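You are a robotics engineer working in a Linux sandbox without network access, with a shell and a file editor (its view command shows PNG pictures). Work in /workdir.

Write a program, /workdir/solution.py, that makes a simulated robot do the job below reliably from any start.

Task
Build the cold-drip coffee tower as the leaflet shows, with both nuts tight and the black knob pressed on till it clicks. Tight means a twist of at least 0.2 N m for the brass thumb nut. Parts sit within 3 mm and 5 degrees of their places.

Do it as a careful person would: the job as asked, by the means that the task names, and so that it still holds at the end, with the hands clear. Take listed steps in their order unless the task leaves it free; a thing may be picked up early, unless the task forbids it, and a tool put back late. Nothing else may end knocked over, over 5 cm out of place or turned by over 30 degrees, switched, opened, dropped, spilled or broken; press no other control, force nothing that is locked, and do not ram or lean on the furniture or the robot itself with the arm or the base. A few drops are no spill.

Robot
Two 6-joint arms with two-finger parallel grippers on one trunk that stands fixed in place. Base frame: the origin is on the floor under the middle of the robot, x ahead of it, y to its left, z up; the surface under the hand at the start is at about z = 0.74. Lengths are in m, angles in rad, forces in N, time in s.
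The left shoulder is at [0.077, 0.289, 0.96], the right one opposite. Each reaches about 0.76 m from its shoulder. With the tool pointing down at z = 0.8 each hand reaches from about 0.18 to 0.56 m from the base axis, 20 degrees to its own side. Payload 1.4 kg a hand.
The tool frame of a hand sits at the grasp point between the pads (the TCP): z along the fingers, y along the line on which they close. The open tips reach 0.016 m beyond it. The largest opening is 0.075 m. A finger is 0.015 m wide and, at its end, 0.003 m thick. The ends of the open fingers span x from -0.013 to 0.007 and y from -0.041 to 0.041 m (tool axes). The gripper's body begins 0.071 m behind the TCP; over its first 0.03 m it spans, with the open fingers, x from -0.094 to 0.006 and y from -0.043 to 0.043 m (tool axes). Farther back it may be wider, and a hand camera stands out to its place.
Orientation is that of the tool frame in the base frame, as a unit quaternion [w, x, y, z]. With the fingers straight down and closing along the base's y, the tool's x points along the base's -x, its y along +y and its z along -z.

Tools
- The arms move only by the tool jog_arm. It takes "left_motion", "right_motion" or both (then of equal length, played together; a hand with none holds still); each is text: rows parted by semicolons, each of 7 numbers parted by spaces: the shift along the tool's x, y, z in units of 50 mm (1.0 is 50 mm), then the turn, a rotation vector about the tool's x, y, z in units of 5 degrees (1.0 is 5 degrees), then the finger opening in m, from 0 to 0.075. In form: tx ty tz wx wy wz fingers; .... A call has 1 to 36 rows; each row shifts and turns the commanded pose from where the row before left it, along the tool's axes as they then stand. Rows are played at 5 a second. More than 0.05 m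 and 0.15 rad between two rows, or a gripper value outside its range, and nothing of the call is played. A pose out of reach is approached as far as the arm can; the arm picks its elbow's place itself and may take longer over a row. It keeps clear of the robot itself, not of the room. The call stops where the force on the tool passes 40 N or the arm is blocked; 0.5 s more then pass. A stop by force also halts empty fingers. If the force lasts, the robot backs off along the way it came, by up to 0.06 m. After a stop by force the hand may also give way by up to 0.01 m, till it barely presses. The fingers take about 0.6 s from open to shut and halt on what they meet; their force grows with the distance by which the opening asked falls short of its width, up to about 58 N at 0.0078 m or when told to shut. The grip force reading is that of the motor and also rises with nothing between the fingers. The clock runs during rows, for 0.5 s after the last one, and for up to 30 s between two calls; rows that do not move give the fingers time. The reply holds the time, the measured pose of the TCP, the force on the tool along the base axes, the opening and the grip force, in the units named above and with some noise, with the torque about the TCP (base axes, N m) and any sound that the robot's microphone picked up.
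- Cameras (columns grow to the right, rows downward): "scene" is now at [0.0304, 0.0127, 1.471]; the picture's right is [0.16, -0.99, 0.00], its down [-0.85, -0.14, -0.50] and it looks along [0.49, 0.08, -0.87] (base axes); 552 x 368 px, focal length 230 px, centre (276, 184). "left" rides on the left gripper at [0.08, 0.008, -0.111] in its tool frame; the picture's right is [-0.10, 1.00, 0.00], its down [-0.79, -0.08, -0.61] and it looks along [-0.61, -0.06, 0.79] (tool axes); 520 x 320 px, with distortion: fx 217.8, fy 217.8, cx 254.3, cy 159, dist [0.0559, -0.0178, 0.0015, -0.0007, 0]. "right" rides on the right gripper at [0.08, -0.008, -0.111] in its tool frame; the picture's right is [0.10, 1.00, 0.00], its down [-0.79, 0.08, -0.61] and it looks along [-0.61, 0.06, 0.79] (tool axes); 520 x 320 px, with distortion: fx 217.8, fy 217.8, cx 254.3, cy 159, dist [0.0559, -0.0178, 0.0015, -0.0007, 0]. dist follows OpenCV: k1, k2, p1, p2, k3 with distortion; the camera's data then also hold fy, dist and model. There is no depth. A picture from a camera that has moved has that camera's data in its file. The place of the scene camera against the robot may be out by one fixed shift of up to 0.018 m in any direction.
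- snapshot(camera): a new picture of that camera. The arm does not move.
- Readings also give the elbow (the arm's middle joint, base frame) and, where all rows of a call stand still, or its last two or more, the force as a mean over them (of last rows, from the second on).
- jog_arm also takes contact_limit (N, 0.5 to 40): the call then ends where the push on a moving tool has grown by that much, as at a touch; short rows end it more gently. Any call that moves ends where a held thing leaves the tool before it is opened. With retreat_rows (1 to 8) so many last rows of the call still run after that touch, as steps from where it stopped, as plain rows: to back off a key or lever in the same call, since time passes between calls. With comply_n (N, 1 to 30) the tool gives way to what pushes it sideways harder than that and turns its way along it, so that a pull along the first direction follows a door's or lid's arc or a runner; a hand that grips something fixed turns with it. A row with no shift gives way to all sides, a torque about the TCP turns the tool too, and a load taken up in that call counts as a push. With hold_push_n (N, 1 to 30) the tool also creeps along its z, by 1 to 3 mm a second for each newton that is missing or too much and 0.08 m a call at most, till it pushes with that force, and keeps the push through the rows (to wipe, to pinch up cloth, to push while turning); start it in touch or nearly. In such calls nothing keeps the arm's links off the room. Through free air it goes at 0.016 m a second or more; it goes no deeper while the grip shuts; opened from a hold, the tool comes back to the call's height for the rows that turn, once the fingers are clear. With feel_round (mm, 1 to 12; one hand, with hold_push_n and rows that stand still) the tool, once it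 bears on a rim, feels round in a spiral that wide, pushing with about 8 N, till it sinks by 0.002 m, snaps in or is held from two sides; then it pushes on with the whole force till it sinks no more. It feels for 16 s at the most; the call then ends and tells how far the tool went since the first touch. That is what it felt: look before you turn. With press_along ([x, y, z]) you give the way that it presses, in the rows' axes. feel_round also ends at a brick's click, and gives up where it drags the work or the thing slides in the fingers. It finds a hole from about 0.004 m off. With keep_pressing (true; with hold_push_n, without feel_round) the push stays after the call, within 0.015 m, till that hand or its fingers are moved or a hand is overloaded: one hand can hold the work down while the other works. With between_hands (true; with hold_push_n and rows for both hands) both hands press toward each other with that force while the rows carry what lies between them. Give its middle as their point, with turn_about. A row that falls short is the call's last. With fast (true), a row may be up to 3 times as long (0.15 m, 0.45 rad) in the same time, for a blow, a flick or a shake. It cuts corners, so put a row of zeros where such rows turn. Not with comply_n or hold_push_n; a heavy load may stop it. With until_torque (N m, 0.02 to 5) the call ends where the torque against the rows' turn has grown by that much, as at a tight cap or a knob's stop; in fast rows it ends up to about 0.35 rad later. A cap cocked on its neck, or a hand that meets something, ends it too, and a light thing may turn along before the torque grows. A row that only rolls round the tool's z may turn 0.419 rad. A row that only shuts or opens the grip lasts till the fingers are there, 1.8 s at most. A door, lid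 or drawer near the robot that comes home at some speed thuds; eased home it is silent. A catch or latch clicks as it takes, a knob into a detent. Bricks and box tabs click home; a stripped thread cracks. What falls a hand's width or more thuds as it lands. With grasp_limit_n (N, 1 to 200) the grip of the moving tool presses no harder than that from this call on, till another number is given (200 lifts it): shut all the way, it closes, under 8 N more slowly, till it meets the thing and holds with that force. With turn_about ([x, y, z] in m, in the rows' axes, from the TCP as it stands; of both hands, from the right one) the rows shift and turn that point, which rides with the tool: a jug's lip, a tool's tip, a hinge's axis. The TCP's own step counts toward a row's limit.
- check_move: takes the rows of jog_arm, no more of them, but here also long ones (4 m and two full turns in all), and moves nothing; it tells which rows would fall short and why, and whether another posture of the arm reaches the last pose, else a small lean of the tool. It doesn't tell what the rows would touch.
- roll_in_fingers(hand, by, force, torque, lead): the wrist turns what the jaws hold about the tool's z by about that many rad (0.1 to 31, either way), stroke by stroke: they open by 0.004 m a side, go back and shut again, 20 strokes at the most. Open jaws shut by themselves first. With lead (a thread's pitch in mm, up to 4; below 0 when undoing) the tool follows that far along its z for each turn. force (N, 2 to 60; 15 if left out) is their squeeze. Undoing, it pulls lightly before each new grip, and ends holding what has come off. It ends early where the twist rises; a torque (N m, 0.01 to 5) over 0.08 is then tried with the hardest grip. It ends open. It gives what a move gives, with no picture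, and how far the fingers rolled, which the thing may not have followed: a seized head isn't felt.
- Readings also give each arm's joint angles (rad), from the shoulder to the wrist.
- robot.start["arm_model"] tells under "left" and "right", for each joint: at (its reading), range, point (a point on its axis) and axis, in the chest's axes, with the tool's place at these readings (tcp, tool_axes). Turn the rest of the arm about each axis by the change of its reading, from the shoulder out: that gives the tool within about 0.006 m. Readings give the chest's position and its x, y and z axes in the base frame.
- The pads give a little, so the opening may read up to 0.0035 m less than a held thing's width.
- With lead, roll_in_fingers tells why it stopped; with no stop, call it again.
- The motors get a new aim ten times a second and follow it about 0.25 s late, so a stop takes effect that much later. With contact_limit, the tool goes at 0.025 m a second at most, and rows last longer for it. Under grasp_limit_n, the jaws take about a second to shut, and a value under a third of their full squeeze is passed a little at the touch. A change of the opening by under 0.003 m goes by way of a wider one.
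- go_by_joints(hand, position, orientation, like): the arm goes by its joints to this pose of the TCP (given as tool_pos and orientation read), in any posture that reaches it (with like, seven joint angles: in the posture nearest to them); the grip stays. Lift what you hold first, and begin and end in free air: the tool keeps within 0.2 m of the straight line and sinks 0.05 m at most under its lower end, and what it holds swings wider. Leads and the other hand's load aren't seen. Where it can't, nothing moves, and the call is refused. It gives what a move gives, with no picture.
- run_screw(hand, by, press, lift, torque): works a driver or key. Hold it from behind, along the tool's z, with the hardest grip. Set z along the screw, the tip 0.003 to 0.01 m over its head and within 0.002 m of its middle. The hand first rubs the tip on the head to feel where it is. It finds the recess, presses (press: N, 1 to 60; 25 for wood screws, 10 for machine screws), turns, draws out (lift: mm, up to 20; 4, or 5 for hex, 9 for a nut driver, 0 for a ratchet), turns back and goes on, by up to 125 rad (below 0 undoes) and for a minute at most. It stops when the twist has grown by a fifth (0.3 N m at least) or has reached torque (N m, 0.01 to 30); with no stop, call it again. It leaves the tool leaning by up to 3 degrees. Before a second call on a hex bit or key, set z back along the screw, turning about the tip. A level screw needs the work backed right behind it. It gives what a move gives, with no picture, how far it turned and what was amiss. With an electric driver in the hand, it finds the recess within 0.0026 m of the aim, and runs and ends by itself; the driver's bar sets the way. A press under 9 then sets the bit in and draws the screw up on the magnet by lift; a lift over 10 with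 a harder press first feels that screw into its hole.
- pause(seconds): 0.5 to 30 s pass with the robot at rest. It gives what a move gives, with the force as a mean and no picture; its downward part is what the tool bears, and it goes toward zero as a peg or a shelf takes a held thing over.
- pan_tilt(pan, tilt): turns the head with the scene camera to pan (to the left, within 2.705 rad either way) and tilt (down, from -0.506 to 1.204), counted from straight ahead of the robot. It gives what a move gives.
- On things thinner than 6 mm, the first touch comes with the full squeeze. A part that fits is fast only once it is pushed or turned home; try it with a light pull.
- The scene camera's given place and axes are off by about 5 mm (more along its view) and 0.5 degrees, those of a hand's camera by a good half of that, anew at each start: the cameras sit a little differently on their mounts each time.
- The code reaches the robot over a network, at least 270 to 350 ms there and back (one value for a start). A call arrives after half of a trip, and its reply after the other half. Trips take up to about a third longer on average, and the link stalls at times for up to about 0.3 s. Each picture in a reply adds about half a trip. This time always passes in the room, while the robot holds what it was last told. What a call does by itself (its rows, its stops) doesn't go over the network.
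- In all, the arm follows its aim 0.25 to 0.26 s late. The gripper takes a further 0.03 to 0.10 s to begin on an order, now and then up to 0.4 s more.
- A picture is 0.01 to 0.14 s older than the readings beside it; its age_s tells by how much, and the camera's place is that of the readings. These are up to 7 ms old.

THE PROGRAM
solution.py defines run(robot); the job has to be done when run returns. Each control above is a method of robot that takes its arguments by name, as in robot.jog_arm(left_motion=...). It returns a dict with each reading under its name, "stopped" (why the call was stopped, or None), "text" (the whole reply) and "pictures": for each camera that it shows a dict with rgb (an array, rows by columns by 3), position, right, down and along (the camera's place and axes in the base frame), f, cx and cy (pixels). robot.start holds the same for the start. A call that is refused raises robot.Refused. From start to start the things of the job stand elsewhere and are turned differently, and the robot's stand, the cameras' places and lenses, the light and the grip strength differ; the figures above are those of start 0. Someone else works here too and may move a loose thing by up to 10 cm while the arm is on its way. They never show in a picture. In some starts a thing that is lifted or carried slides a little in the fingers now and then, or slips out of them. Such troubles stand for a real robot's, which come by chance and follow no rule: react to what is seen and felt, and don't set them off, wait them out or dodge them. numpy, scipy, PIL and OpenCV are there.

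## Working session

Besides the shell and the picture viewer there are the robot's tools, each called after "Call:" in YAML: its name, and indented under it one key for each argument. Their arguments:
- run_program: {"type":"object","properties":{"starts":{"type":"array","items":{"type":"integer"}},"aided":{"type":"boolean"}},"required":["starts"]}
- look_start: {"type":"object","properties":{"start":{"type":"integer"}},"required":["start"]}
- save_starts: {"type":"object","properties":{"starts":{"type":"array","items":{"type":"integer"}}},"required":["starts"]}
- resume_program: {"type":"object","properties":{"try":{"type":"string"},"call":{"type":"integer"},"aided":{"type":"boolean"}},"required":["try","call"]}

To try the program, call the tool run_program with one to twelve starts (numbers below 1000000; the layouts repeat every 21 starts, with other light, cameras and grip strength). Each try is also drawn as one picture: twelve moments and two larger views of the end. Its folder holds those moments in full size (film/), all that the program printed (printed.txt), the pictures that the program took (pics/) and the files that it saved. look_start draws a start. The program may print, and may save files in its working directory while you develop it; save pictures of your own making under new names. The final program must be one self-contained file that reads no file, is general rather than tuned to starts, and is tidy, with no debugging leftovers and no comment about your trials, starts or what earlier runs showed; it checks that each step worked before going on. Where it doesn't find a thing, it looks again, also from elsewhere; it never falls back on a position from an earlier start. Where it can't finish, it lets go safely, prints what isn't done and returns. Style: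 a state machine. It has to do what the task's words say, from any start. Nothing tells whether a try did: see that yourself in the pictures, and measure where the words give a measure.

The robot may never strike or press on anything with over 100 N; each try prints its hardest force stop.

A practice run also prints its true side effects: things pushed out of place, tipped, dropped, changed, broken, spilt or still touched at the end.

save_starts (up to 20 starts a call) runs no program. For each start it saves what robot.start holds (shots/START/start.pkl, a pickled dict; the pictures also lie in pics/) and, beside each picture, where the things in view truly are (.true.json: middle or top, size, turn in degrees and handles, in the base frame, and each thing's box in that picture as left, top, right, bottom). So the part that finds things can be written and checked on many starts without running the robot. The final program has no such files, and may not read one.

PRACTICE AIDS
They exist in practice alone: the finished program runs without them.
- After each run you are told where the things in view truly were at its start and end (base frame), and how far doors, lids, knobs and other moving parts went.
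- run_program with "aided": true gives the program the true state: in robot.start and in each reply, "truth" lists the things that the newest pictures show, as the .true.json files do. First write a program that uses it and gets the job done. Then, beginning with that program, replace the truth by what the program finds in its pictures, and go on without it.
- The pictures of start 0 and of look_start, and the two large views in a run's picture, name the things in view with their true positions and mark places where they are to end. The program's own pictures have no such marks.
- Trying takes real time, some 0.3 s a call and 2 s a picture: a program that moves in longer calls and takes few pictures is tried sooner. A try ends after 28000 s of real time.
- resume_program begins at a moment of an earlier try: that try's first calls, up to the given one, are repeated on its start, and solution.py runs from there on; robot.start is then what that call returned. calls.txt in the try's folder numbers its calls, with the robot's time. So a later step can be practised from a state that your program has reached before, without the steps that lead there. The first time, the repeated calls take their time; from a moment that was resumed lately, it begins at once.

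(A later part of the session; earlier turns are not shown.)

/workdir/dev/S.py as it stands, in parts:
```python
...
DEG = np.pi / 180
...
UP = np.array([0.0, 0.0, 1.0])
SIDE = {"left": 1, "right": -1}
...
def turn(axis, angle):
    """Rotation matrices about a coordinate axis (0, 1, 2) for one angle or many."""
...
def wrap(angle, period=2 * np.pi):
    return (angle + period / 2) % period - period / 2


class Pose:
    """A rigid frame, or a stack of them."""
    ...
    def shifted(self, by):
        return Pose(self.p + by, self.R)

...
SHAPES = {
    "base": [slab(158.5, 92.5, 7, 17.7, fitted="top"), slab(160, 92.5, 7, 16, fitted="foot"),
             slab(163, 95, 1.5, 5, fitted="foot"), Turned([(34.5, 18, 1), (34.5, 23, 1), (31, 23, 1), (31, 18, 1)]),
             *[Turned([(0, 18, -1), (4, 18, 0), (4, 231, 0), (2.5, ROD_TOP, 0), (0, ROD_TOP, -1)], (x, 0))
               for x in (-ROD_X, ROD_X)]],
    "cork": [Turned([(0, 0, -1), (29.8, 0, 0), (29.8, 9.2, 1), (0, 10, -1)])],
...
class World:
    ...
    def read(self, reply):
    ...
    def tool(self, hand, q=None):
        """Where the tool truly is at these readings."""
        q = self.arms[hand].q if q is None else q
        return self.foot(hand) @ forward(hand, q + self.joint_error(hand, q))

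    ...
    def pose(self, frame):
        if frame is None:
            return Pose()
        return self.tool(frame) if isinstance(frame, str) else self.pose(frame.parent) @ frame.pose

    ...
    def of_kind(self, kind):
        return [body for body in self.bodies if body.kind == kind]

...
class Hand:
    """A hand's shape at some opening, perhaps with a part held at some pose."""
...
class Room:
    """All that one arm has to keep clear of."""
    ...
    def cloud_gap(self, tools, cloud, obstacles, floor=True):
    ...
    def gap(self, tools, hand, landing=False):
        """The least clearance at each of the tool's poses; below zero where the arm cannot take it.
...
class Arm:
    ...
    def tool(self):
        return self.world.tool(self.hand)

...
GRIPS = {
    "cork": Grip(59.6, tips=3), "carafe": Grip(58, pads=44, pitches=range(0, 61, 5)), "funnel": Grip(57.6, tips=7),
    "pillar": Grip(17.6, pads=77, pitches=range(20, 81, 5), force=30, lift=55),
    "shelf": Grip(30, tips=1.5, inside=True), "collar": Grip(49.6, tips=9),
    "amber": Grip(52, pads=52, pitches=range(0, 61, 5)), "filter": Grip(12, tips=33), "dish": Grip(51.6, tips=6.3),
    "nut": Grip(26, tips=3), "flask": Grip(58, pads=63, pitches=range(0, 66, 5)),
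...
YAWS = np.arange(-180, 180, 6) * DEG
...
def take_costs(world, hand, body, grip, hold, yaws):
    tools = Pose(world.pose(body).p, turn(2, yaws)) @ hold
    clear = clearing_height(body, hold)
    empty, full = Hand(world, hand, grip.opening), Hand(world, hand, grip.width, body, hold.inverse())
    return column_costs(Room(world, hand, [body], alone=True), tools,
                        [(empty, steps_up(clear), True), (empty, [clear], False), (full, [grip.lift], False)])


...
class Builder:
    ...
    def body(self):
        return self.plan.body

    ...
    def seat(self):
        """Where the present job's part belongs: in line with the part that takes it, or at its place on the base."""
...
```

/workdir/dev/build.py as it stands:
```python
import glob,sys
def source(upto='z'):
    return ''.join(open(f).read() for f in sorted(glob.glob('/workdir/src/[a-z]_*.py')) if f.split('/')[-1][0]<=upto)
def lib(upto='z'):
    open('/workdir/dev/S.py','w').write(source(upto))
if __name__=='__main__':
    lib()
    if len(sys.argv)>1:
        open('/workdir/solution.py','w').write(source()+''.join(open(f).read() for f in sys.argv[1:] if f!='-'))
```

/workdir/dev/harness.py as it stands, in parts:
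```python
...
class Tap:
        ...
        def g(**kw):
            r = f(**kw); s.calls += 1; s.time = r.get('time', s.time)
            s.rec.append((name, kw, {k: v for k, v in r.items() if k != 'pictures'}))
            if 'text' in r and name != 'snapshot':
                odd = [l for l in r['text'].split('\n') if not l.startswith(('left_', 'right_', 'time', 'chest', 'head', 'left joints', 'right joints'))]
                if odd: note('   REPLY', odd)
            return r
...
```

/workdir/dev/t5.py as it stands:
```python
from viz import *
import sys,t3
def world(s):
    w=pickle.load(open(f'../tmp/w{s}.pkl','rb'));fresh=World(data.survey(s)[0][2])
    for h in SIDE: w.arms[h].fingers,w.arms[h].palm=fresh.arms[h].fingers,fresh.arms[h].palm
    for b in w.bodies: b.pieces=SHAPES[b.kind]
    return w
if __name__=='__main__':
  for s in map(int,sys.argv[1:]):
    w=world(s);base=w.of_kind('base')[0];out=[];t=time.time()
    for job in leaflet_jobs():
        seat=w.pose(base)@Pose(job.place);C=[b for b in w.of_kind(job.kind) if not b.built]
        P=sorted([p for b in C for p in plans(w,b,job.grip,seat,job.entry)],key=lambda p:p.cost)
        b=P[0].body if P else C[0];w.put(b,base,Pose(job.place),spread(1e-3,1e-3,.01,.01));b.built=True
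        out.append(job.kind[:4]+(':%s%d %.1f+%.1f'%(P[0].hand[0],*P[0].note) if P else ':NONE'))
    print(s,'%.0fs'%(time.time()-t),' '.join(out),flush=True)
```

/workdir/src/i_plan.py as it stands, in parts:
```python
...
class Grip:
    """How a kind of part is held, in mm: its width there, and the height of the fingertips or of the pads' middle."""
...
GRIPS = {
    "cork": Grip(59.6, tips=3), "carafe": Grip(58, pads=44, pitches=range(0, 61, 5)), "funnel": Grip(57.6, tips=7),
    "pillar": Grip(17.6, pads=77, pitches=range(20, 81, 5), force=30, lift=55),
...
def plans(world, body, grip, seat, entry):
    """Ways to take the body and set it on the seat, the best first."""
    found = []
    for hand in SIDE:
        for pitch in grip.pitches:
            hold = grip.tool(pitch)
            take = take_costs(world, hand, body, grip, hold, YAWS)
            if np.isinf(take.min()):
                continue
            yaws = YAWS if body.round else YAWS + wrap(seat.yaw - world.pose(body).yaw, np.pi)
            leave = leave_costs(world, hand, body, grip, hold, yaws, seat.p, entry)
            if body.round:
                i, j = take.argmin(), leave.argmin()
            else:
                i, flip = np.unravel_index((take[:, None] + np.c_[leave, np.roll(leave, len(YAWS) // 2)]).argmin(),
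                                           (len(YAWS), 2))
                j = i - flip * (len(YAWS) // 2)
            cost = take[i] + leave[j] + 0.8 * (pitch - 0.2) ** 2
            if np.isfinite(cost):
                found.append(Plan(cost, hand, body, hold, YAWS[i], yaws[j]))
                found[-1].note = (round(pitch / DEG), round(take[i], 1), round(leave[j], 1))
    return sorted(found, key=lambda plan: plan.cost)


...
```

View /workdir/start0/pics/000_scene.png

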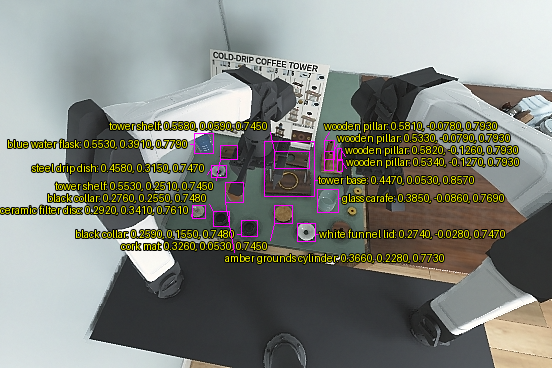

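```bash
cd /workdir; ls -t tmp | head -60; cat dev/viz.py dev/data.py; cat runs/010_start0/log.txt
```

```text
o1.txt
s0.png
w9.pkl
o2.txt
s10.png
w19.pkl
w8.pkl
w18.pkl
w7.pkl
w17.pkl
w6.pkl
w16.pkl
w5.pkl
w15.pkl
w4.pkl
w14.pkl
w3.pkl
w13.pkl
w2.pkl
w12.pkl
w1.pkl
w11.pkl
w0.pkl
w10.pkl
a.png
s11.png
s1.png
v18.pkl
v15.pkl
v12.pkl
v9.pkl
v6.pkl
v3.pkl
v0.pkl
b.png
kin0.py
c.png
from S import *
import data,time,pickle
np.set_printoptions(precision=2,suppress=True,linewidth=200)
def draw(w,v,res=None,k=2,gam=.75,occ=False):
    im=cv2.resize(v.rgb[:,:,::-1],None,fx=k,fy=k,interpolation=cv2.INTER_CUBIC);im=(255*(im/255.)**gam).astype(np.uint8)
    if res is None: res={s.body:s for s in w.sightings(v)}
    if occ:
        for o,pc,pose in v.occluders:
            if isinstance(pc,Limb):
                for X in pose.outward(np.array([pc.a,pc.a+pc.run])):
                    z=v.pose.inward(X)[2]
                    if z>.03: cv2.circle(im,tuple(int(x*k) for x in v.project(X)),int(k*v.focal*pc.radius/z),(0,255,0),1)
            elif o is None or (isinstance(o,Body) and o.slot is None):
                X=pose.outward(pc.skin(.01));X=X[v.shows(X)]
                for p in v.project(X): cv2.circle(im,(int((p[0]+.5)*k),int((p[1]+.5)*k)),0,(0,255,255),-1)
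    for b,s in res.items():
        for p in v.project(w.pose(b).outward(s.X)): cv2.circle(im,(int((p[0]+.5)*k),int((p[1]+.5)*k)),1 if k>3 else 0,(0,0,255) if s.fit>=.4 or s.fit==0 else (255,0,255),-1)
    return im if v.camera=='scene' else im[::-1,::-1].copy()
def zoom(v,pieces,pose,size=390,pad=8,dots=True):
    X,t,n=v.outline(pieces,pose,2.5);P=pose.outward(X+3e-4*n);keep=v.shows(P);keep[keep]=~v.hidden(P[keep]);uv=v.project(pose.outward(X[keep]))
    if not len(uv): return np.zeros((size,size,3),np.uint8)
    c=(uv.min(0)+uv.max(0))/2;h=np.ptp(uv,axis=0).max()/2+pad;s=size/2/h*(1 if v.camera=='scene' else -1)
    M=np.array([[s,0,size/2-s*c[0]],[0,s,size/2-s*c[1]]])
    im=cv2.warpAffine(v.rgb[:,:,::-1],M,(size,size),flags=cv2.INTER_CUBIC);im=(255*(im/255.)**.7).astype(np.uint8)
    if dots:
      for p in uv@M[:,:2].T+M[:,2]: cv2.circle(im,(int(round(p[0])),int(round(p[1]))),1,(0,0,255),-1)
    return im
def sheet(ims,cols,out='/workdir/tmp/a.png'):
    h=max(i.shape[0] for i in ims);w=max(i.shape[1] for i in ims)
    ims=[cv2.copyMakeBorder(i,0,h-i.shape[0],0,w-i.shape[1],0) for i in ims]
    while len(ims)%cols: ims.append(ims[0]*0)
    cv2.imwrite(out,np.vstack([np.hstack(ims[i:i+cols]) for i in range(0,len(ims),cols)]))
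def topview(v,z,x0,x1,y0,y1,res,frame=Pose()):
    gx,gy=np.meshgrid(np.arange(x1,x0,-res),np.arange(y1,y0,-res),indexing='ij')
    X=frame.outward(np.stack([gx,gy,0*gx+z],-1).reshape(-1,3));uv=v.project(X).reshape(*gx.shape,2).astype(np.float32)
    return cv2.remap(v.rgb[:,:,::-1].copy(),uv,None,cv2.INTER_CUBIC)
def truth_world(rec,s):
    w=World(rec[0][2]);T=data.truth(s)
    P=np.array([t[1:3] for t in T if t[0]=='pillar']);yaw=[t[3] for t in T if t[0]=='pillar'][0]*DEG
    rack=w.add('rack');w.put(rack,None,standing(*P.mean(0),yaw),spread(3e-4,1e-4,1e-3,.01))
    for x,y in PEGS: w.put(w.add('pillar'),rack,Pose((x*MM,y*MM,RACK_TOP*MM)),spread(3e-4,1e-4,3e-3,1e-3))
    w.put(w.add('needle'),rack,Pose(np.r_[SOCKET,SOCKET_TOP]*MM),spread(3e-4,1e-4,5e-3,1e-3))
    for k,x,y,yaw in T:
        if k!='pillar': w.put(w.add(k),None,standing(x,y,yaw*DEG),spread(3e-4,1e-4,1e-3,.01))
    return w
def replay(w,rec,each):
    for i,(n,kw,r) in enumerate(rec[1:]):
        if 'left_tool_pos' in r: w.read(r)
        if n=='snapshot':
            each(w.view(kw['camera'],r['pictures'][kw['camera']]))
import pickle,glob
def survey(s): return pickle.load(open(glob.glob(f'/workdir/runs/00[78]_start{s+21}/rec.pkl')[0],'rb'))
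def run(n,s='*'): return pickle.load(open(glob.glob(f'/workdir/runs/{n:03d}_start{s}/rec.pkl')[0],'rb'))
NAMES={'tower base':'base','cork mat':'cork','glass carafe':'carafe','white funnel lid':'funnel','wooden pillar':'pillar','tower shelf':'shelf','black collar':'collar','amber grounds cylinder':'amber','ceramic filter disc':'filter','steel drip dish':'dish','blue water flask':'flask'}
def truth(s): return [(NAMES[t['name']],t['centre'][0],t['centre'][1],t['yaw']) for t in survey(s)[0][2]['truth']]
13 24 Traceback (most recent call last):
  File "solution.py", line 1934, in run
    state = b.step(state) if hasattr(b, 'step') else state()
                                                     ~~~~~^^
  File "solution.py", line 1758, in choose
    raise Trouble("no way to take the part to its place")
<run_path>.Trouble: no way to take the part to its place

13 24 END real 33 cpu 8
```

```bash
cd /workdir/dev; cat > st.py <<'EOF'
"""offline loading of state dumps"""
import S,pickle,glob,time
from S import *
np.set_printoptions(precision=2,suppress=True,linewidth=200)
def load(run,call,state='*'):
    path=sorted(glob.glob('/workdir/runs/%s*/state/%04d_%s.pkl'%(run,call,state)))[0]
    class U(pickle.Unpickler):
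        def persistent_load(s,i): return {'c':vars(S),'s':SHAPES,'g':GRIPS}[i[0]][i[1]]
    b=U(open(path,'rb')).load()
    return b
EOF
python3 build.py; cat > /tmp/q.py <<'EOF'
import sys;sys.path.insert(0,'/workdir/dev')
from st import *
b=load('010',13);w=b.world;b.job=b.jobs[0];seat=b.seat();body=w.of_kind('cork')[0];g=b.job.grip
print(seat.p,seat.yaw/DEG,w.pose(body).p)
for hand in SIDE:
  for pitch in np.arange(-10,50,10)*DEG:
    hold=g.tool(pitch);take=take_costs(w,hand,body,g,hold,YAWS)
    room=Room(w,hand,[body],alone=True);H=Hand(w,hand,g.release)
    yaws=seat.yaw+np.pi/2+np.arange(-90,91,10)*DEG
    tools=Pose(seat.p,turn(2,yaws))@hold
    print(hand,round(pitch/DEG),'%.1f'%take.min(),np.array([room.gap(tools.shifted(h*UP),H,True) for h in (0,.02,.04)]).min(0).clip(-.009)*1e3)
EOF
python3 /tmp/q.py; ls ../pics ../shots | head -20
```

```text
[0.45 0.04 0.76] 96.4713626319291 [0.33 0.04 0.74]
left -10 0.2 [-9.  -9.  -9.  -9.  -9.  -9.  -9.  -9.  -9.  -9.  -9.  -2.  -3.5 -4.  -1.5 -9.  -9.  -9.  -9. ]
left 0 0.2 [-9.  -9.  -9.  -9.  -9.  -9.  -9.  -9.  -9.  -9.  -9.  -1.5 -2.  -2.5 -9.  -9.  -9.  -9.  -9. ]
left 10 0.2 [-9.   -9.   -9.   -9.   -9.   -9.   -9.   -9.   -9.   -9.   -9.   -9.   -3.   -3.   -2.   -2.82 -5.06 -6.49 -9.  ]
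left 20 0.2 [-9.   -9.   -9.   -9.   -9.   -9.   -9.   -9.   -9.   -9.   -9.   -9.   -3.   -2.   -1.76 -4.65 -7.66 -9.   -9.  ]
left 30 0.2 [-9. -9. -9. -9. -9. -9. -9. -9. -9. -9. -9. -9. -9. -3. -9. -9. -9. -9. -9.]
left 40 0.2 [-9.   -9.   -9.   -9.   -9.   -9.   -9.   -9.   -9.   -9.   -9.   -9.   -9.   -9.   -6.78 -9.   -9.   -9.   -9.  ]
right -10 0.2 [-9.  -9.  -9.  -9.  -9.  -3.5 -3.  -9.  -9.  -9.  -9.  -9.  -9.  -9.  -9.  -9.  -9.  -9.  -9. ]
right 0 0.2 [-9.   -9.   -9.   -9.   -9.   -2.57 -1.5  -9.   -9.   -9.   -9.   -9.   -9.   -9.   -9.   -9.   -9.   -9.   -9.  ]
right 10 0.2 [-9. -9. -9. -9. -9. -9. -9. -9. -9. -9. -9. -9. -9. -9. -9. -9. -9. -9. -9.]
right 20 0.2 [-9.   -8.65 -6.64 -3.86 -9.   -9.   -9.   -9.   -9.   -9.   -9.   -9.   -9.   -9.   -9.   -9.   -9.   -9.   -9.  ]
right 30 0.2 [-9. -9. -9. -9. -9. -9. -9. -9. -9. -9. -9. -9. -9. -9. -9. -9. -9. -9. -9.]
right 40 0.2 [-9. -9. -9. -9. -9. -9. -9. -9. -9. -9. -9. -9. -9. -9. -9. -9. -9. -9. -9.]
../pics:

../shots:
0
1
10
11
12
13
14
15
16
17
18
19
2
3
4
5
6
```

```bash
cd /workdir/dev; cat > /tmp/q.py <<'EOF'
import sys;sys.path.insert(0,'/workdir/dev')
from st import *
np.set_printoptions(precision=0,suppress=True,linewidth=250)
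b=load('010',13);w=b.world;b.job=b.jobs[0];seat=b.seat();body=w.of_kind('cork')[0];g=b.job.grip
print(seat.p,seat.yaw/DEG,w.pose(body).p)
for hand in SIDE:
  for pitch in np.arange(-10,60,10)*DEG:
    hold=g.tool(pitch);take=take_costs(w,hand,body,g,hold,YAWS)
    room=Room(w,hand,[body],alone=True);H=Hand(w,hand,g.release)
    yaws=seat.yaw-np.pi/2+np.arange(-90,91,6)*DEG
    tools=Pose(seat.p,turn(2,yaws))@hold
    print(hand[0],'%3d'%round(pitch/DEG),'%.1f'%take.min(),np.array([room.gap(tools.shifted(h*UP),H,True) for h in (0,.02,.04)]).min(0).clip(-.009)*1e3)
    if pitch==0:
        t=tools;print('  back',room.cloud_gap(t,H.back,room.obstacles).clip(-.009)*1e3);print('  tips',room.cloud_gap(t,H.tips,room.obstacles).clip(-.009)*1e3)
EOF
python3 /tmp/q.py
```

```text
[0. 0. 1.] 96.4713626319291 [0. 0. 1.]
l -10 0.2 [-9. -9. -9. -9. -9. -9. -9. -9. -9. -9. -9. -9. -9. -9. -9. -9. -9. -9. -5. -4. -3. -3. -2. -2. -5. -9. -9. -9. -9. -9. -9.]
l   0 0.2 [-9. -9. -9. -9. -9. -9. -9. -9. -4. -3. -2. -3. -1. -1. -1. -1. -1. -1. -2. -3. -2. -3. -4. -9. -9. -9. -9. -9. -9. -9. -9.]
  back [-9. -9. -9. -9. -9. -9. -9. -6. -4. -3. -2. -3. -1.  0.  2.  2.  2.  0. -1. -3. -2. -3. -4. -6. -9. -9. -9. -9. -9. -9. -9.]
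  tips [-1. -1. -1. -1. -1. -1. -1. -1. -1. -1. -1. -1. -1. -1. -1. -1. -1. -1. -1. -1. -1. -1. -1. -1. -1. -1. -1. -1. -1. -1. -1.]
l  10 0.2 [-9. -9. -6. -5. -4. -3. -2. -3. -3. -3. -3. -3. -2. -1. -1. -1. -1. -1. -1. -3. -3. -4. -3. -3. -2. -3. -5. -6. -9. -9. -9.]
l  20 0.2 [-9. -9. -9. -9. -8. -7. -6. -4. -4. -4. -3. -4. -1. -1. -1. -1. -1. -1. -1. -4. -3. -3. -4. -3. -3. -5. -7. -9. -9. -9. -9.]
l  30 0.2 [-9. -9. -9. -9. -9. -9. -9. -9. -4. -3. -3. -3. -2. -2. -2. -2. -2. -2. -2. -3. -3. -2. -3. -9. -9. -9. -9. -9. -9. -9. -9.]
l  40 0.2 [-9. -9. -9. -9. -9. -9. -9. -5. -2. -3. -4. -4. -2. -2. -2. -2. -2. -2. -2. -4. -4. -3. -2. -5. -9. -9. -9. -9. -9. -9. -9.]
l  50 1.5 [-9. -9. -9. -9. -9. -7. -2. -2. -3. -4. -4. -3. -2. -2. -2. -2. -2. -2. -2. -3. -4. -4. -3. -9. -9. -9. -9. -9. -9. -9. -9.]
r -10 0.2 [-9. -9. -9. -9. -9. -9. -9. -9. -9. -9. -9. -9. -9. -9. -9. -9. -9. -9. -9. -9. -9. -9. -9. -9. -9. -9. -9. -9. -9. -9. -9.]
r   0 0.2 [-9. -9. -9. -9. -9. -9. -9. -9. -9. -9. -9. -9. -9. -9. -9. -9. -9. -9. -9. -9. -9. -9. -9. -9. -9. -9. -9. -9. -9. -9. -9.]
  back [-9. -9. -9. -9. -9. -9. -9. -6. -4. -3. -2. -3. -1.  0.  2.  2.  2.  0. -1. -3. -2. -3. -4. -6. -9. -9. -9. -9. -9. -9. -9.]
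  tips [-1. -1. -1. -1. -1. -1. -1. -1. -1. -1. -1. -1. -1. -1. -1. -1. -1. -1. -1. -1. -1. -1. -1. -1. -1. -1. -1. -1. -1. -1. -1.]
r  10 0.2 [-9. -9. -9. -9. -9. -9. -9. -9. -9. -9. -9. -9. -9. -9. -9. -9. -9. -9. -9. -9. -9. -9. -9. -9. -9. -9. -9. -9. -9. -9. -9.]
r  20 0.2 [-9. -9. -9. -9. -9. -9. -9. -3. -4. -2. -3. -4. -1. -1. -1. -1. -1. -1. -1. -4. -3. -3. -4. -3. -5. -6. -7. -8. -9. -9. -9.]
r  30 0.2 [-9. -9. -9. -9. -9. -9. -9. -9. -3. -2. -3. -3. -2. -2. -2. -2. -2. -2. -2. -3. -3. -3. -4. -8. -9. -9. -9. -9. -9. -9. -9.]
r  40 0.2 [-9. -9. -9. -9. -9. -9. -9. -5. -2. -3. -4. -4. -2. -2. -2. -2. -2. -2. -2. -4. -4. -3. -5. -7. -9. -9. -9. -9. -9. -9. -9.]
r  50 1.5 [-9. -9. -9. -9. -9. -9. -9. -9. -3. -4. -4. -3. -2. -2. -2. -2. -2. -2. -2. -3. -4. -4. -9. -9. -7. -9. -9. -9. -9. -9. -9.]
```

```bash
cd /workdir/dev; python3 - <<'EOF'
import re
p='../src/i_plan.py';s=open(p).read()
s=s.replace('"cork": Grip(59.6, tips=3)','"cork": Grip(59.6, tips=4.5)')
s=s.replace('yaws = YAWS if body.round else YAWS + wrap(seat.yaw - world.pose(body).yaw, np.pi)','yaws = YAWS + wrap(seat.yaw - (0 if body.round else world.pose(body).yaw), np.pi)')
open(p,'w').write(s)
EOF
python3 build.py; (python3 t5.py 0 1 2 3 4 5 6 7 8 9 > ../tmp/o1.txt 2>&1 & python3 t5.py 10 11 12 13 14 15 16 17 18 19 > ../tmp/o2.txt 2>&1; wait); cat ../tmp/o1.txt ../tmp/o2.txt
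```

```text
0 31s cork:l15 0.2+5.1 cara:l60 1.0+1.6 funn:l15 0.1+3.3 pill:r60 0.2+1.2 pill:l60 0.2+1.2 shel:l25 0.5+0.5 coll:l15 0.2+1.1 ambe:l20 0.1+0.3 filt:l20 0.4+0.9 dish:l20 0.1+0.2 pill:r35 0.3+1.3 pill:r50 0.7+1.3 shel:l40 0.4+0.2 nut:r25 0.1+0.6 nut:l25 0.2+0.6 coll:l20 0.2+0.2 flas:l45 0.9+0.1 need:r50 0.3+1.1 lid:l35 0.1+0.2 knob:r45 0.1+0.9
1 34s cork:r-10 0.3+2.6 cara:l60 1.2+1.7 funn:l-10 0.2+2.0 pill:r60 0.2+1.3 pill:r60 0.3+1.3 shel:l15 0.2+0.5 coll:l-10 0.2+1.1 ambe:l20 0.1+0.3 filt:l20 0.2+0.9 dish:l-10 11.2+0.5 pill:r30 0.3+1.3 pill:l45 0.4+1.2 shel:r35 0.2+0.1 nut:r20 0.1+0.6 nut:r35 0.2+0.6 coll:l-10 0.3+0.4 flas:l40 0.3+0.1 need:r45 0.3+0.8 lid:l35 0.5+0.2 knob:r40 0.2+0.9
2 30s cork:l-10 0.2+2.8 cara:l60 1.1+1.7 funn:l-10 0.2+2.3 pill:r60 0.2+1.3 pill:l60 0.2+1.3 shel:l20 0.2+0.5 coll:l-5 0.5+1.4 ambe:l20 0.1+0.3 filt:l45 0.6+3.2 dish:l40 2.8+0.3 pill:r30 0.2+1.3 pill:r45 0.5+1.3 shel:r30 0.2+0.2 nut:r20 0.1+0.6 nut:l-10 0.9+0.9 coll:l-10 0.3+0.5 flas:l50 0.5+0.1 need:r45 0.3+0.9 lid:l30 0.2+0.2 knob:l30 0.1+1.0
3 32s cork:l15 0.2+5.1 cara:l60 1.0+1.6 funn:l15 0.1+3.3 pill:l60 0.2+1.2 pill:l60 0.2+1.2 shel:l25 0.3+0.5 coll:l15 0.2+1.1 ambe:NONE filt:l20 0.1+0.9 dish:l35 0.4+0.3 pill:r35 0.3+1.3 pill:l50 0.6+1.2 shel:r40 0.3+0.3 nut:l25 0.2+0.6 nut:l20 0.2+0.6 coll:l20 0.3+0.2 flas:l30 0.2+0.1 need:l45 0.4+0.8 lid:l35 0.1+0.2 knob:l35 0.2+0.9
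4 32s cork:l15 0.2+5.1 cara:l60 1.0+1.6 funn:l15 0.1+3.3 pill:l60 0.3+1.2 pill:l60 0.2+1.2 shel:l25 0.3+0.5 coll:l15 0.2+1.1 ambe:l20 0.4+0.3 filt:l20 0.1+0.9 dish:l20 0.2+0.2 pill:r40 0.2+1.3 pill:l55 0.4+1.2 shel:r45 0.6+0.3 nut:l25 0.1+0.6 nut:l40 0.3+0.5 coll:l30 0.4+0.2 flas:l25 0.2+0.2 need:r55 0.3+1.1 lid:l30 0.1+0.2 knob:l35 0.2+0.9
5 27s cork:l-10 0.4+2.4 cara:l60 1.0+1.9 funn:l30 0.2+4.0 pill:r60 0.2+1.2 pill:r60 0.3+1.3 shel:l20 1.0+0.6 coll:l15 0.2+1.2 ambe:l20 0.3+0.3 filt:l20 0.1+0.9 dish:l40 0.3+0.3 pill:r40 0.2+1.3 pill:r55 0.4+1.2 shel:r35 0.3+0.2 nut:r30 0.1+0.6 nut:l40 0.5+0.6 coll:NONE flas:l30 0.1+0.1 need:r55 0.3+1.0 lid:l30 0.1+0.2 knob:r45 0.2+0.9
6 26s cork:l10 0.2+5.1 cara:l60 1.0+1.6 funn:l15 0.1+3.3 pill:l60 0.3+1.2 pill:l60 0.2+1.2 shel:l30 0.4+0.6 coll:l15 0.2+1.1 ambe:l15 0.3+0.5 filt:l20 0.1+0.9 dish:NONE pill:l45 0.3+1.2 pill:l50 0.4+1.2 shel:NONE nut:l25 0.2+0.6 nut:l30 0.2+0.6 coll:l45 1.2+0.2 flas:l30 0.1+0.2 need:l50 0.4+1.0 lid:l35 0.1+0.2 knob:l35 0.1+0.9
7 35s cork:l-10 0.2+2.8 cara:l60 1.0+1.5 funn:l-10 0.2+2.3 pill:l60 0.3+1.2 pill:l60 0.2+1.2 shel:l15 0.2+0.5 coll:l15 0.2+1.1 ambe:l20 0.1+0.3 filt:l35 0.4+1.6 dish:l10 0.6+0.3 pill:l30 0.3+1.3 pill:l40 0.4+1.2 shel:l45 0.4+0.4 nut:l25 0.2+0.6 nut:l20 0.2+0.6 coll:l20 0.2+0.2 flas:l25 0.1+0.2 need:l35 0.4+0.7 lid:l30 0.4+0.2 knob:l30 0.2+0.9
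8 31s cork:l-10 0.2+2.3 cara:l60 1.0+1.6 funn:l-10 0.2+2.1 pill:l60 0.2+1.3 pill:l60 0.2+1.3 shel:l20 0.7+0.4 coll:l15 0.2+1.1 ambe:l15 0.2+0.3 filt:l40 0.4+1.9 dish:l20 0.1+0.2 pill:l40 0.3+1.2 pill:l45 0.4+1.2 shel:l15 0.4+0.2 nut:l20 0.2+0.6 nut:l35 0.2+0.6 coll:l20 0.3+0.2 flas:l40 0.3+0.1 need:l40 0.3+0.7 lid:l30 0.1+0.2 knob:l30 0.2+0.9
9 27s cork:l-10 0.2+2.3 cara:l60 1.0+1.7 funn:l-10 0.2+2.2 pill:r60 0.3+1.2 pill:r60 0.3+1.3 shel:l25 0.2+0.4 coll:l15 0.1+1.1 ambe:l20 0.2+0.3 filt:l40 1.0+1.9 dish:l35 0.5+0.3 pill:r40 0.3+1.2 pill:r55 0.5+1.2 shel:r40 0.2+0.3 nut:l25 0.1+0.6 nut:l25 0.2+0.6 coll:l45 0.3+0.2 flas:l25 0.2+0.2 need:r55 0.3+1.0 lid:l30 0.1+0.2 knob:l35 0.1+0.9
10 30s cork:l-10 0.2+2.3 cara:l60 1.0+1.7 funn:l-10 0.2+2.1 pill:r60 0.3+1.2 pill:r60 0.3+1.3 shel:r40 0.7+0.8 coll:l15 0.2+1.1 ambe:l20 0.1+0.3 filt:l20 0.1+0.9 dish:NONE pill:r35 0.3+1.3 pill:r55 0.5+1.2 shel:l15 0.4+0.2 nut:r25 0.1+0.6 nut:l25 0.2+0.6 coll:l20 0.2+0.2 flas:l45 1.3+0.1 need:r50 0.3+1.1 lid:l30 0.1+0.2 knob:l35 0.2+0.9
11 35s cork:l-10 0.2+2.3 cara:l60 1.0+1.7 funn:l-10 0.3+1.9 pill:r60 0.3+1.2 pill:r60 0.3+1.2 shel:l5 1.1+0.8 coll:l-10 0.3+0.9 ambe:l20 0.4+0.3 filt:l20 0.2+0.9 dish:l20 0.5+0.2 pill:l35 0.2+1.2 pill:l45 0.4+1.2 shel:l10 0.3+0.2 nut:l20 0.1+0.6 nut:r35 0.2+0.6 coll:r30 0.2+0.2 flas:l25 0.1+0.1 need:l40 0.6+0.7 lid:l40 0.6+0.2 knob:r40 0.1+0.9
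12 30s cork:l15 0.2+5.1 cara:l60 1.0+1.6 funn:l15 0.7+3.3 pill:l60 0.3+1.2 pill:l60 0.2+1.2 shel:l25 2.5+0.4 coll:l15 0.2+1.1 ambe:l15 0.3+0.4 filt:l45 8.2+3.2 dish:l40 0.3+0.3 pill:r40 0.2+1.3 pill:l50 0.4+1.2 shel:l45 0.4+0.3 nut:r30 0.1+0.6 nut:l25 0.2+0.6 coll:l20 0.2+0.2 flas:l30 0.2+0.1 need:l50 0.4+1.0 lid:l35 0.2+0.2 knob:l35 0.1+0.9
13 25s cork:l15 0.2+5.1 cara:r60 1.0+1.8 funn:l15 0.1+3.3 pill:l60 0.2+1.3 pill:l60 0.2+1.3 shel:l20 1.4+0.8 coll:l15 0.1+1.1 ambe:l20 0.2+0.4 filt:l20 0.1+0.9 dish:l20 0.2+0.3 pill:r50 0.3+1.3 pill:r65 0.5+1.3 shel:l30 0.2+0.3 nut:l30 0.2+0.6 nut:l40 0.2+0.5 coll:l25 0.2+0.2 flas:l40 0.3+0.1 need:r65 0.3+1.9 lid:l35 0.1+0.2 knob:l35 0.1+0.9
14 33s cork:l10 0.2+5.1 cara:l60 1.0+1.6 funn:l15 0.1+3.3 pill:r60 0.3+1.2 pill:l60 0.2+1.2 shel:l25 0.2+0.5 coll:l15 0.2+1.1 ambe:l20 0.1+0.3 filt:l20 0.1+0.9 dish:l20 0.5+0.2 pill:r40 0.2+1.2 pill:l45 0.7+1.2 shel:r40 0.6+0.3 nut:r30 0.2+0.6 nut:l40 0.2+0.5 coll:l20 0.3+0.2 flas:l35 0.3+0.1 need:l45 0.6+0.8 lid:l35 0.2+0.2 knob:l35 0.1+0.9
15 24s cork:l-10 0.3+2.3 cara:l60 1.0+1.8 funn:l-10 0.2+2.2 pill:l60 0.4+1.2 pill:l60 0.3+1.3 shel:l20 0.3+0.7 coll:l45 0.3+1.0 ambe:l20 0.2+0.3 filt:l45 2.9+3.2 dish:l20 0.2+0.2 pill:l55 0.4+1.2 pill:r60 0.8+1.3 shel:l35 9.8+0.3 nut:r35 0.1+0.6 nut:l40 10.0+0.5 coll:l35 0.4+0.2 flas:l45 0.3+0.1 need:l50 0.4+1.0 lid:l30 0.1+0.2 knob:l30 0.1+0.9
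16 31s cork:l-10 0.2+2.3 cara:l60 1.0+1.6 funn:l-10 0.2+2.0 pill:l60 0.2+1.2 pill:l60 0.2+1.3 shel:l20 0.2+0.4 coll:l15 0.3+1.1 ambe:l20 0.2+0.3 filt:l20 0.1+0.9 dish:l15 0.1+0.2 pill:l35 0.3+1.2 pill:l45 0.4+1.2 shel:l30 0.3+0.2 nut:l20 0.1+0.6 nut:l15 0.2+0.6 coll:l40 0.7+0.2 flas:l35 0.3+0.1 need:l40 0.3+0.7 lid:l30 0.2+0.2 knob:l30 0.1+0.9
17 32s cork:l-10 0.2+2.4 cara:l60 1.0+1.6 funn:l15 0.1+3.3 pill:l60 0.2+1.2 pill:l60 0.2+1.2 shel:l15 0.2+0.5 coll:l15 0.2+1.1 ambe:l20 0.2+0.4 filt:l20 0.2+0.9 dish:l40 0.2+0.3 pill:l35 0.3+1.2 pill:l40 0.4+1.2 shel:l25 0.5+0.3 nut:l25 0.1+0.6 nut:l20 0.1+0.6 coll:l20 0.2+0.3 flas:l25 0.1+0.2 need:l40 0.3+0.7 lid:l30 0.1+0.2 knob:l30 0.2+0.9
18 28s cork:l-10 0.3+2.4 cara:r60 1.0+1.7 funn:l-10 0.3+2.0 pill:r60 0.3+1.3 pill:l60 0.3+1.3 shel:l35 0.5+0.6 coll:l-10 0.1+1.0 ambe:l20 0.2+0.3 filt:l20 0.1+0.9 dish:l20 0.1+0.2 pill:r50 0.4+1.3 pill:r60 0.7+1.3 shel:l45 0.9+0.3 nut:l20 0.2+0.6 nut:l35 0.2+0.6 coll:l30 0.2+0.1 flas:l30 0.1+0.2 need:l55 0.6+1.1 lid:l35 0.2+0.2 knob:l35 0.1+0.9
19 26s cork:l15 0.2+5.1 cara:l60 1.0+1.6 funn:l15 0.1+3.3 pill:r60 0.3+1.2 pill:l60 0.3+1.3 shel:l30 6.6+0.4 coll:l25 0.2+1.1 ambe:l20 0.1+0.3 filt:l20 0.1+0.9 dish:l35 0.3+0.3 pill:r50 0.3+1.2 pill:l55 0.8+1.3 shel:NONE nut:l25 0.1+0.6 nut:l35 0.2+0.6 coll:l20 0.2+0.2 flas:l35 0.3+0.1 need:l55 0.4+1.1 lid:l30 0.1+0.2 knob:l35 0.2+0.9
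```

```bash
cd /workdir/dev; python3 build.py harness.py x.py; cat x.py
```

```text
UNTIL=lambda b,s: s=='choose' and b.jobs[12].body is not None
```

Call:
run_program:
  starts: [0]
  aided: true

```text
start 0: the program ran to its end; ended at 67 s after 27 calls; force stops 0; side effects: none; picture: runs/011_start0/film.png
truly, at the start (base frame, m): tower base middle [0.447, 0.053, 0.857], turned -84.0 degrees; cork mat middle [0.326, 0.053, 0.745], turned 98.0 degrees; glass carafe middle [0.385, -0.086, 0.769], turned 160.0 degrees; white funnel lid middle [0.274, -0.028, 0.747], turned -94.0 degrees; wooden pillar middle [0.533, -0.079, 0.793], turned -89.0 degrees; wooden pillar middle [0.534, -0.127, 0.793], turned -89.0 degrees; wooden pillar middle [0.581, -0.078, 0.793], turned -89.0 degrees; wooden pillar middle [0.582, -0.126, 0.793], turned -89.0 degrees; tower shelf middle [0.558, 0.059, 0.745], turned -94.0 degrees; black collar middle [0.259, 0.155, 0.748], turned -44.0 degrees; tower shelf middle [0.553, 0.251, 0.745], turned -89.0 degrees; black collar middle [0.276, 0.255, 0.748], turned -110.0 degrees; amber grounds cylinder middle [0.366, 0.228, 0.773], turned 26.0 degrees; ceramic filter disc middle [0.292, 0.341, 0.761], turned 8.0 degrees; steel drip dish middle [0.458, 0.315, 0.747], turned 67.0 degrees; blue water flask middle [0.553, 0.391, 0.779], turned 3.0 degrees
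truly, at the end (base frame, m): tower base middle [0.447, 0.053, 0.857], turned -84.0 degrees; cork mat middle [0.363, 0.044, 0.745], turned 153.0 degrees; glass carafe middle [0.385, -0.086, 0.769], turned 160.0 degrees; white funnel lid middle [0.274, -0.028, 0.747], turned -94.0 degrees; wooden pillar middle [0.533, -0.079, 0.793], turned -89.0 degrees; wooden pillar middle [0.534, -0.127, 0.793], turned -89.0 degrees; wooden pillar middle [0.581, -0.078, 0.793], turned -89.0 degrees; wooden pillar middle [0.582, -0.126, 0.793], turned -89.0 degrees; tower shelf middle [0.558, 0.059, 0.745], turned -94.0 degrees; black collar middle [0.259, 0.155, 0.748], turned -44.0 degrees; tower shelf middle [0.553, 0.251, 0.745], turned -89.0 degrees; black collar middle [0.276, 0.255, 0.748], turned -110.0 degrees; amber grounds cylinder middle [0.366, 0.228, 0.773], turned 26.0 degrees; ceramic filter disc middle [0.292, 0.341, 0.761], turned 8.0 degrees; steel drip dish middle [0.458, 0.315, 0.747], turned 67.0 degrees; blue water flask middle [0.553, 0.391, 0.779], turned 3.0 degrees
t = self.play(aims + aims[-1:] * rest)
  File "solution.py", line 1383, in play
    raise Trouble(f"the {self.hand} arm stopped: {self.reply['stopped']}")
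<run_path>.Trouble: the left arm stopped: stopped in row 8 (left hand): the held thing left the tool; the commanded pose is now the measured one
```

```bash
cd /workdir/dev; cat ../runs/011_start0/log.txt; python3 show.py 011 14-27; cat ../runs/011_start0/calls.txt | cut -c1-200 | tail -15
```

```text
13 23 PLAN cork mat left (15, np.float64(0.2), np.float64(5.1)) -48.00 6.40
16 35 approach 0.68 [ 3.5  2.7 -0.8]
17 38 grasp miss [-0.1  0.6 -2.1]
18 39 grasp miss [-1.3  0.5 -0.2]
19 40 grasp miss [-1.7  1.  -0.2]
21 43 width 58.20 17.1 [-0.7  0.3  0. ]
26 59 carry 0.69 [-93.7 -11.1  25.8] [ 5.  -0.2 20.4] 3.24
27 66    REPLY ['stopped in row 8 (left hand): the held thing left the tool; the commanded pose is now the measured one']
27 66 Traceback (most recent call last):
  File "solution.py", line 1934, in run
    state = b.step(state) if hasattr(b, 'step') else state()
                                                     ~~~~~^^
  File "solution.py", line 1814, in carry
    arm.travel(self.carrying(job.entry + HOVER))
    ~~~~~~~~~~^^^^^^^^^^^^^^^^^^^^^^^^^^^^^^^^^^
  File "solution.py", line 1439, in travel
    self.follow(rows)
    ~~~~~~~~~~~^^^^^^
  File "solution.py", line 1404, in follow
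    text = self.play(aims + aims[-1:] * rest)
  File "solution.py", line 1383, in play
    raise Trouble(f"the {self.hand} arm stopped: {self.reply['stopped']}")
<run_path>.Trouble: the left arm stopped: stopped in row 8 (left hand): the held thing left the tool; the commanded pose is now the measured one

27 66 END real 85 cpu 16
13 24.8 s snapshot
14 30.8 s jog_arm
15 34.6 s jog_arm
16 35.0 s snapshot
17 37.6 s jog_arm
18 38.7 s jog_arm
19 39.8 s jog_arm
20 40.9 s jog_arm
21 43.4 s jog_arm
22 45.3 s jog_arm
23 53.9 s jog_arm
24 58.8 s jog_arm
25 59.1 s snapshot
26 59.7 s snapshot
27 66.4 s jog_arm
```

View /workdir/tmp/a.png

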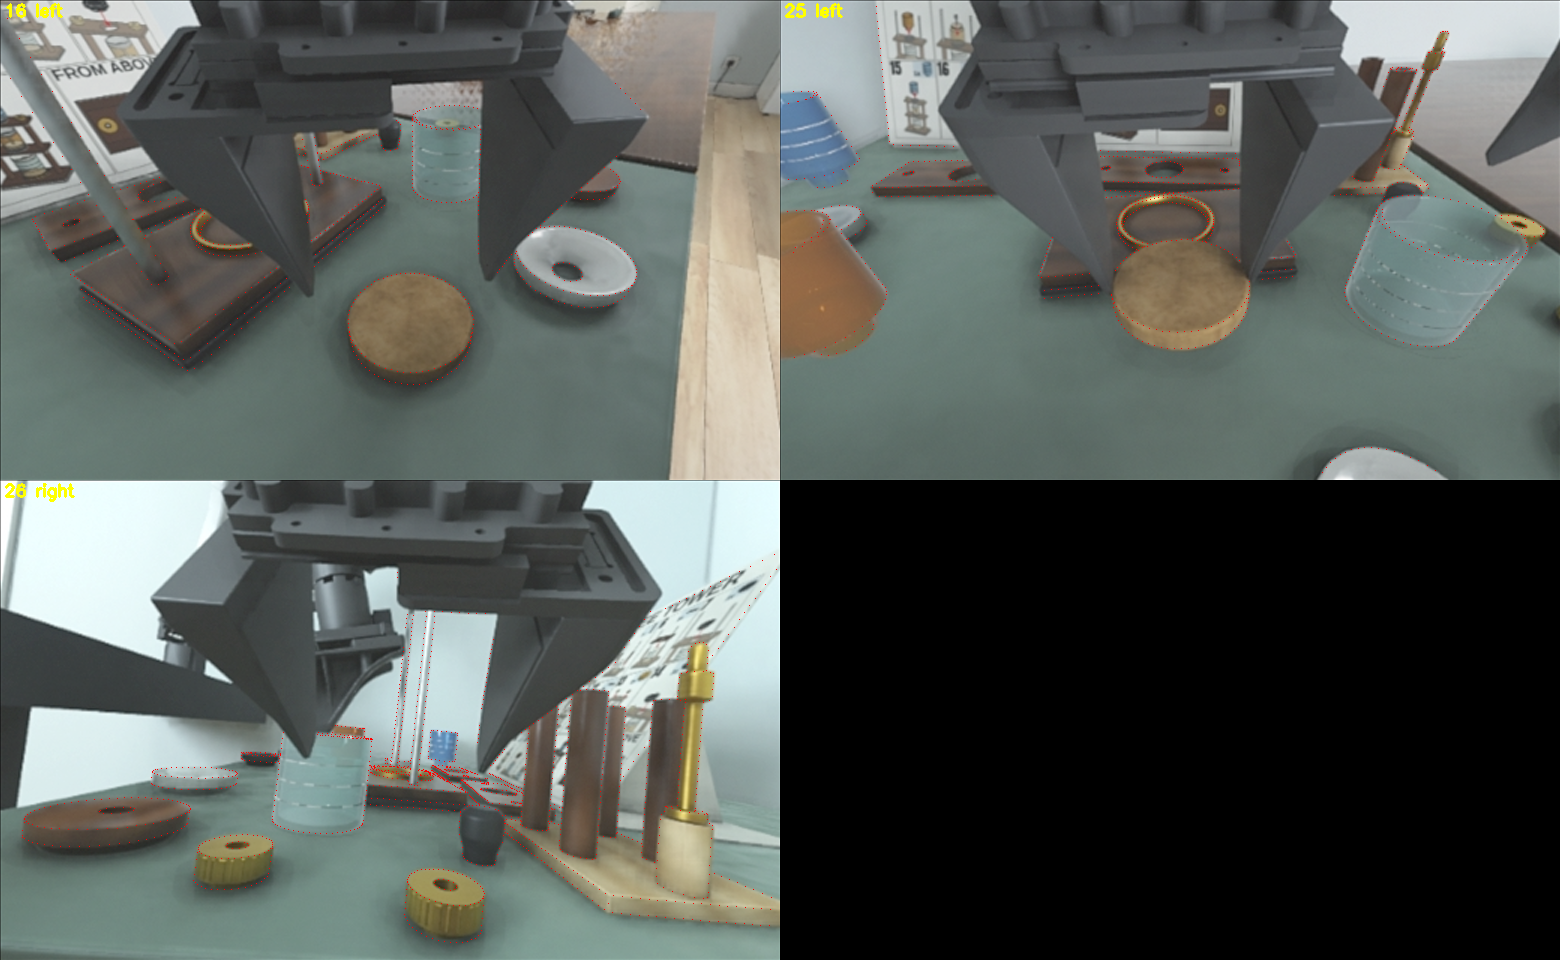

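```bash
cd /workdir/dev; python3 - <<'EOF'
import pickle
rec=pickle.load(open('../runs/011_start0/rec.pkl','rb'))
for i in (19,20,21,22,23,26):
    n,kw,r=rec[i];print(i+1,n,{k:(v[:700] if isinstance(v,str) else v) for k,v in kw.items()} if i in(20,26) else '');print('   ',r['time'],r['left_tool_pos'],r['left_opening'],r['left_grasp_force'],r['left_wrist_force'])
print(rec[26][2]['text'])
EOF
python3 show.py 011 25 26 c=cork; ls ../runs/011_start0 ../runs/011_start0/film
```

```text
20 jog_arm 
    40.9 [0.326, 0.0549, 0.7623] 0.0748 0.2 [-1.2, 1.0, 0.8]
21 jog_arm {'left_motion': '0.000000 0.000000 0.000000 0.000000 0.000000 0.000000 0.000000;0.000000 0.000000 0.000000 0.000000 0.000000 0.000000 0.000000', 'grasp_limit_n': 20}
    43.4 [0.3253, 0.0554, 0.7624] 0.0582 17.1 [-1.3, 2.0, 0.9]
22 jog_arm 
    45.3 [0.3241, 0.057, 0.7832] 0.0582 16.7 [-0.9, -0.1, -1.9]
23 jog_arm 
    53.9 [0.3566, 0.0426, 0.8055] 0.0582 16.2 [-2.2, 1.8, 0.2]
24 jog_arm 
    58.8 [0.3556, 0.0437, 0.8052] 0.0582 16.4 [-1.9, 1.1, 0.0]
27 jog_arm {'left_motion': '-0.326987 -0.002043 -0.369137 0.079776 -0.608661 -0.054032 0.000000;-0.102629 0.003087 -0.085042 -0.023448 -0.103340 -0.019215 0.000000;-0.102945 0.003052 -0.083770 -0.023335 -0.102943 -0.019161 0.000000;-0.103651 0.003027 -0.082827 -0.023313 -0.102949 -0.019183 0.000000;-0.104348 0.002998 -0.081878 -0.023292 -0.102954 -0.019205 0.000000;-0.105037 0.002966 -0.080924 -0.023271 -0.102960 -0.019227 0.000000;0.034023 -0.123507 0.361937 0.167846 0.281351 0.016856 0.000000;-0.089893 -0.003941 0.098616 -0.000791 0.000369 -0.000295 0.000000;-0.089870 -0.003952 0.098571 -0.000748 0.000328 -0.000293 0.000000;-0.089848 -0.003963 0.098524 -0.000707 0.000287 -0.000290 0.000000;-0.089825 -0.003973 0.09847'}
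    66.4 [0.3806, 0.0457, 0.8346] 0.0463 0.2 [0.7, 0.7, -0.2]
time: 66.4
left_tool_pos: [0.3806, 0.0457, 0.8346]
left_orientation: [0.156, -0.081, 0.984, 0.016]
left_wrist_force: [0.7, 0.7, -0.2]
left_torque: [0.01, -0.04, 0.01]
left_opening: 0.0463
left_grasp_force: 0.2
left_joint angles: [0.691, 0.557, 0.0, 1.684, 0.696, 1.812, 0.831]
left_elbow: [0.1842, 0.197, 1.1862]
right_tool_pos: [0.4241, -0.1688, 0.8022]
right_orientation: [0.351, -0.598, 0.658, 0.293]
right_wrist_force: [-0.1, 0.5, 0.1]
right_torque: [0.01, 0.01, 0.01]
right_opening: 0.0748
right_grasp_force: 0.0
right_joint angles: [0.066, 0.529, 0.0, 2.086, 0.253, 0.649, -1.274]
right_elbow: [0.2134, -0.2888, 1.1877]
left joints allow a turn about the tool's z of: [2.967, -1.222]
chest position: [0.0001, -0.0, 0.96]
chest axes: [[1.0, 0.0, 0.0], [0.0, 1.0, 0.0], [0.0, 0.0, 1.0]]
head pan, tilt: [0.164, 1.047]
stopped in row 8 (left hand): the held thing left the tool; the commanded pose is now the measured one
../runs/011_start0:
calls.txt
film
film.png
log.txt
pics
printed.txt
rec.pkl
see
solution.py
state

../runs/011_start0/film:
00_0s.png
01_6s.png
02_6s.png
03_13s.png
04_21s.png
05_31s.png
06_38s.png
07_44s.png
08_54s.png
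09_59s.png
10_67s.png
11_67s.png
```

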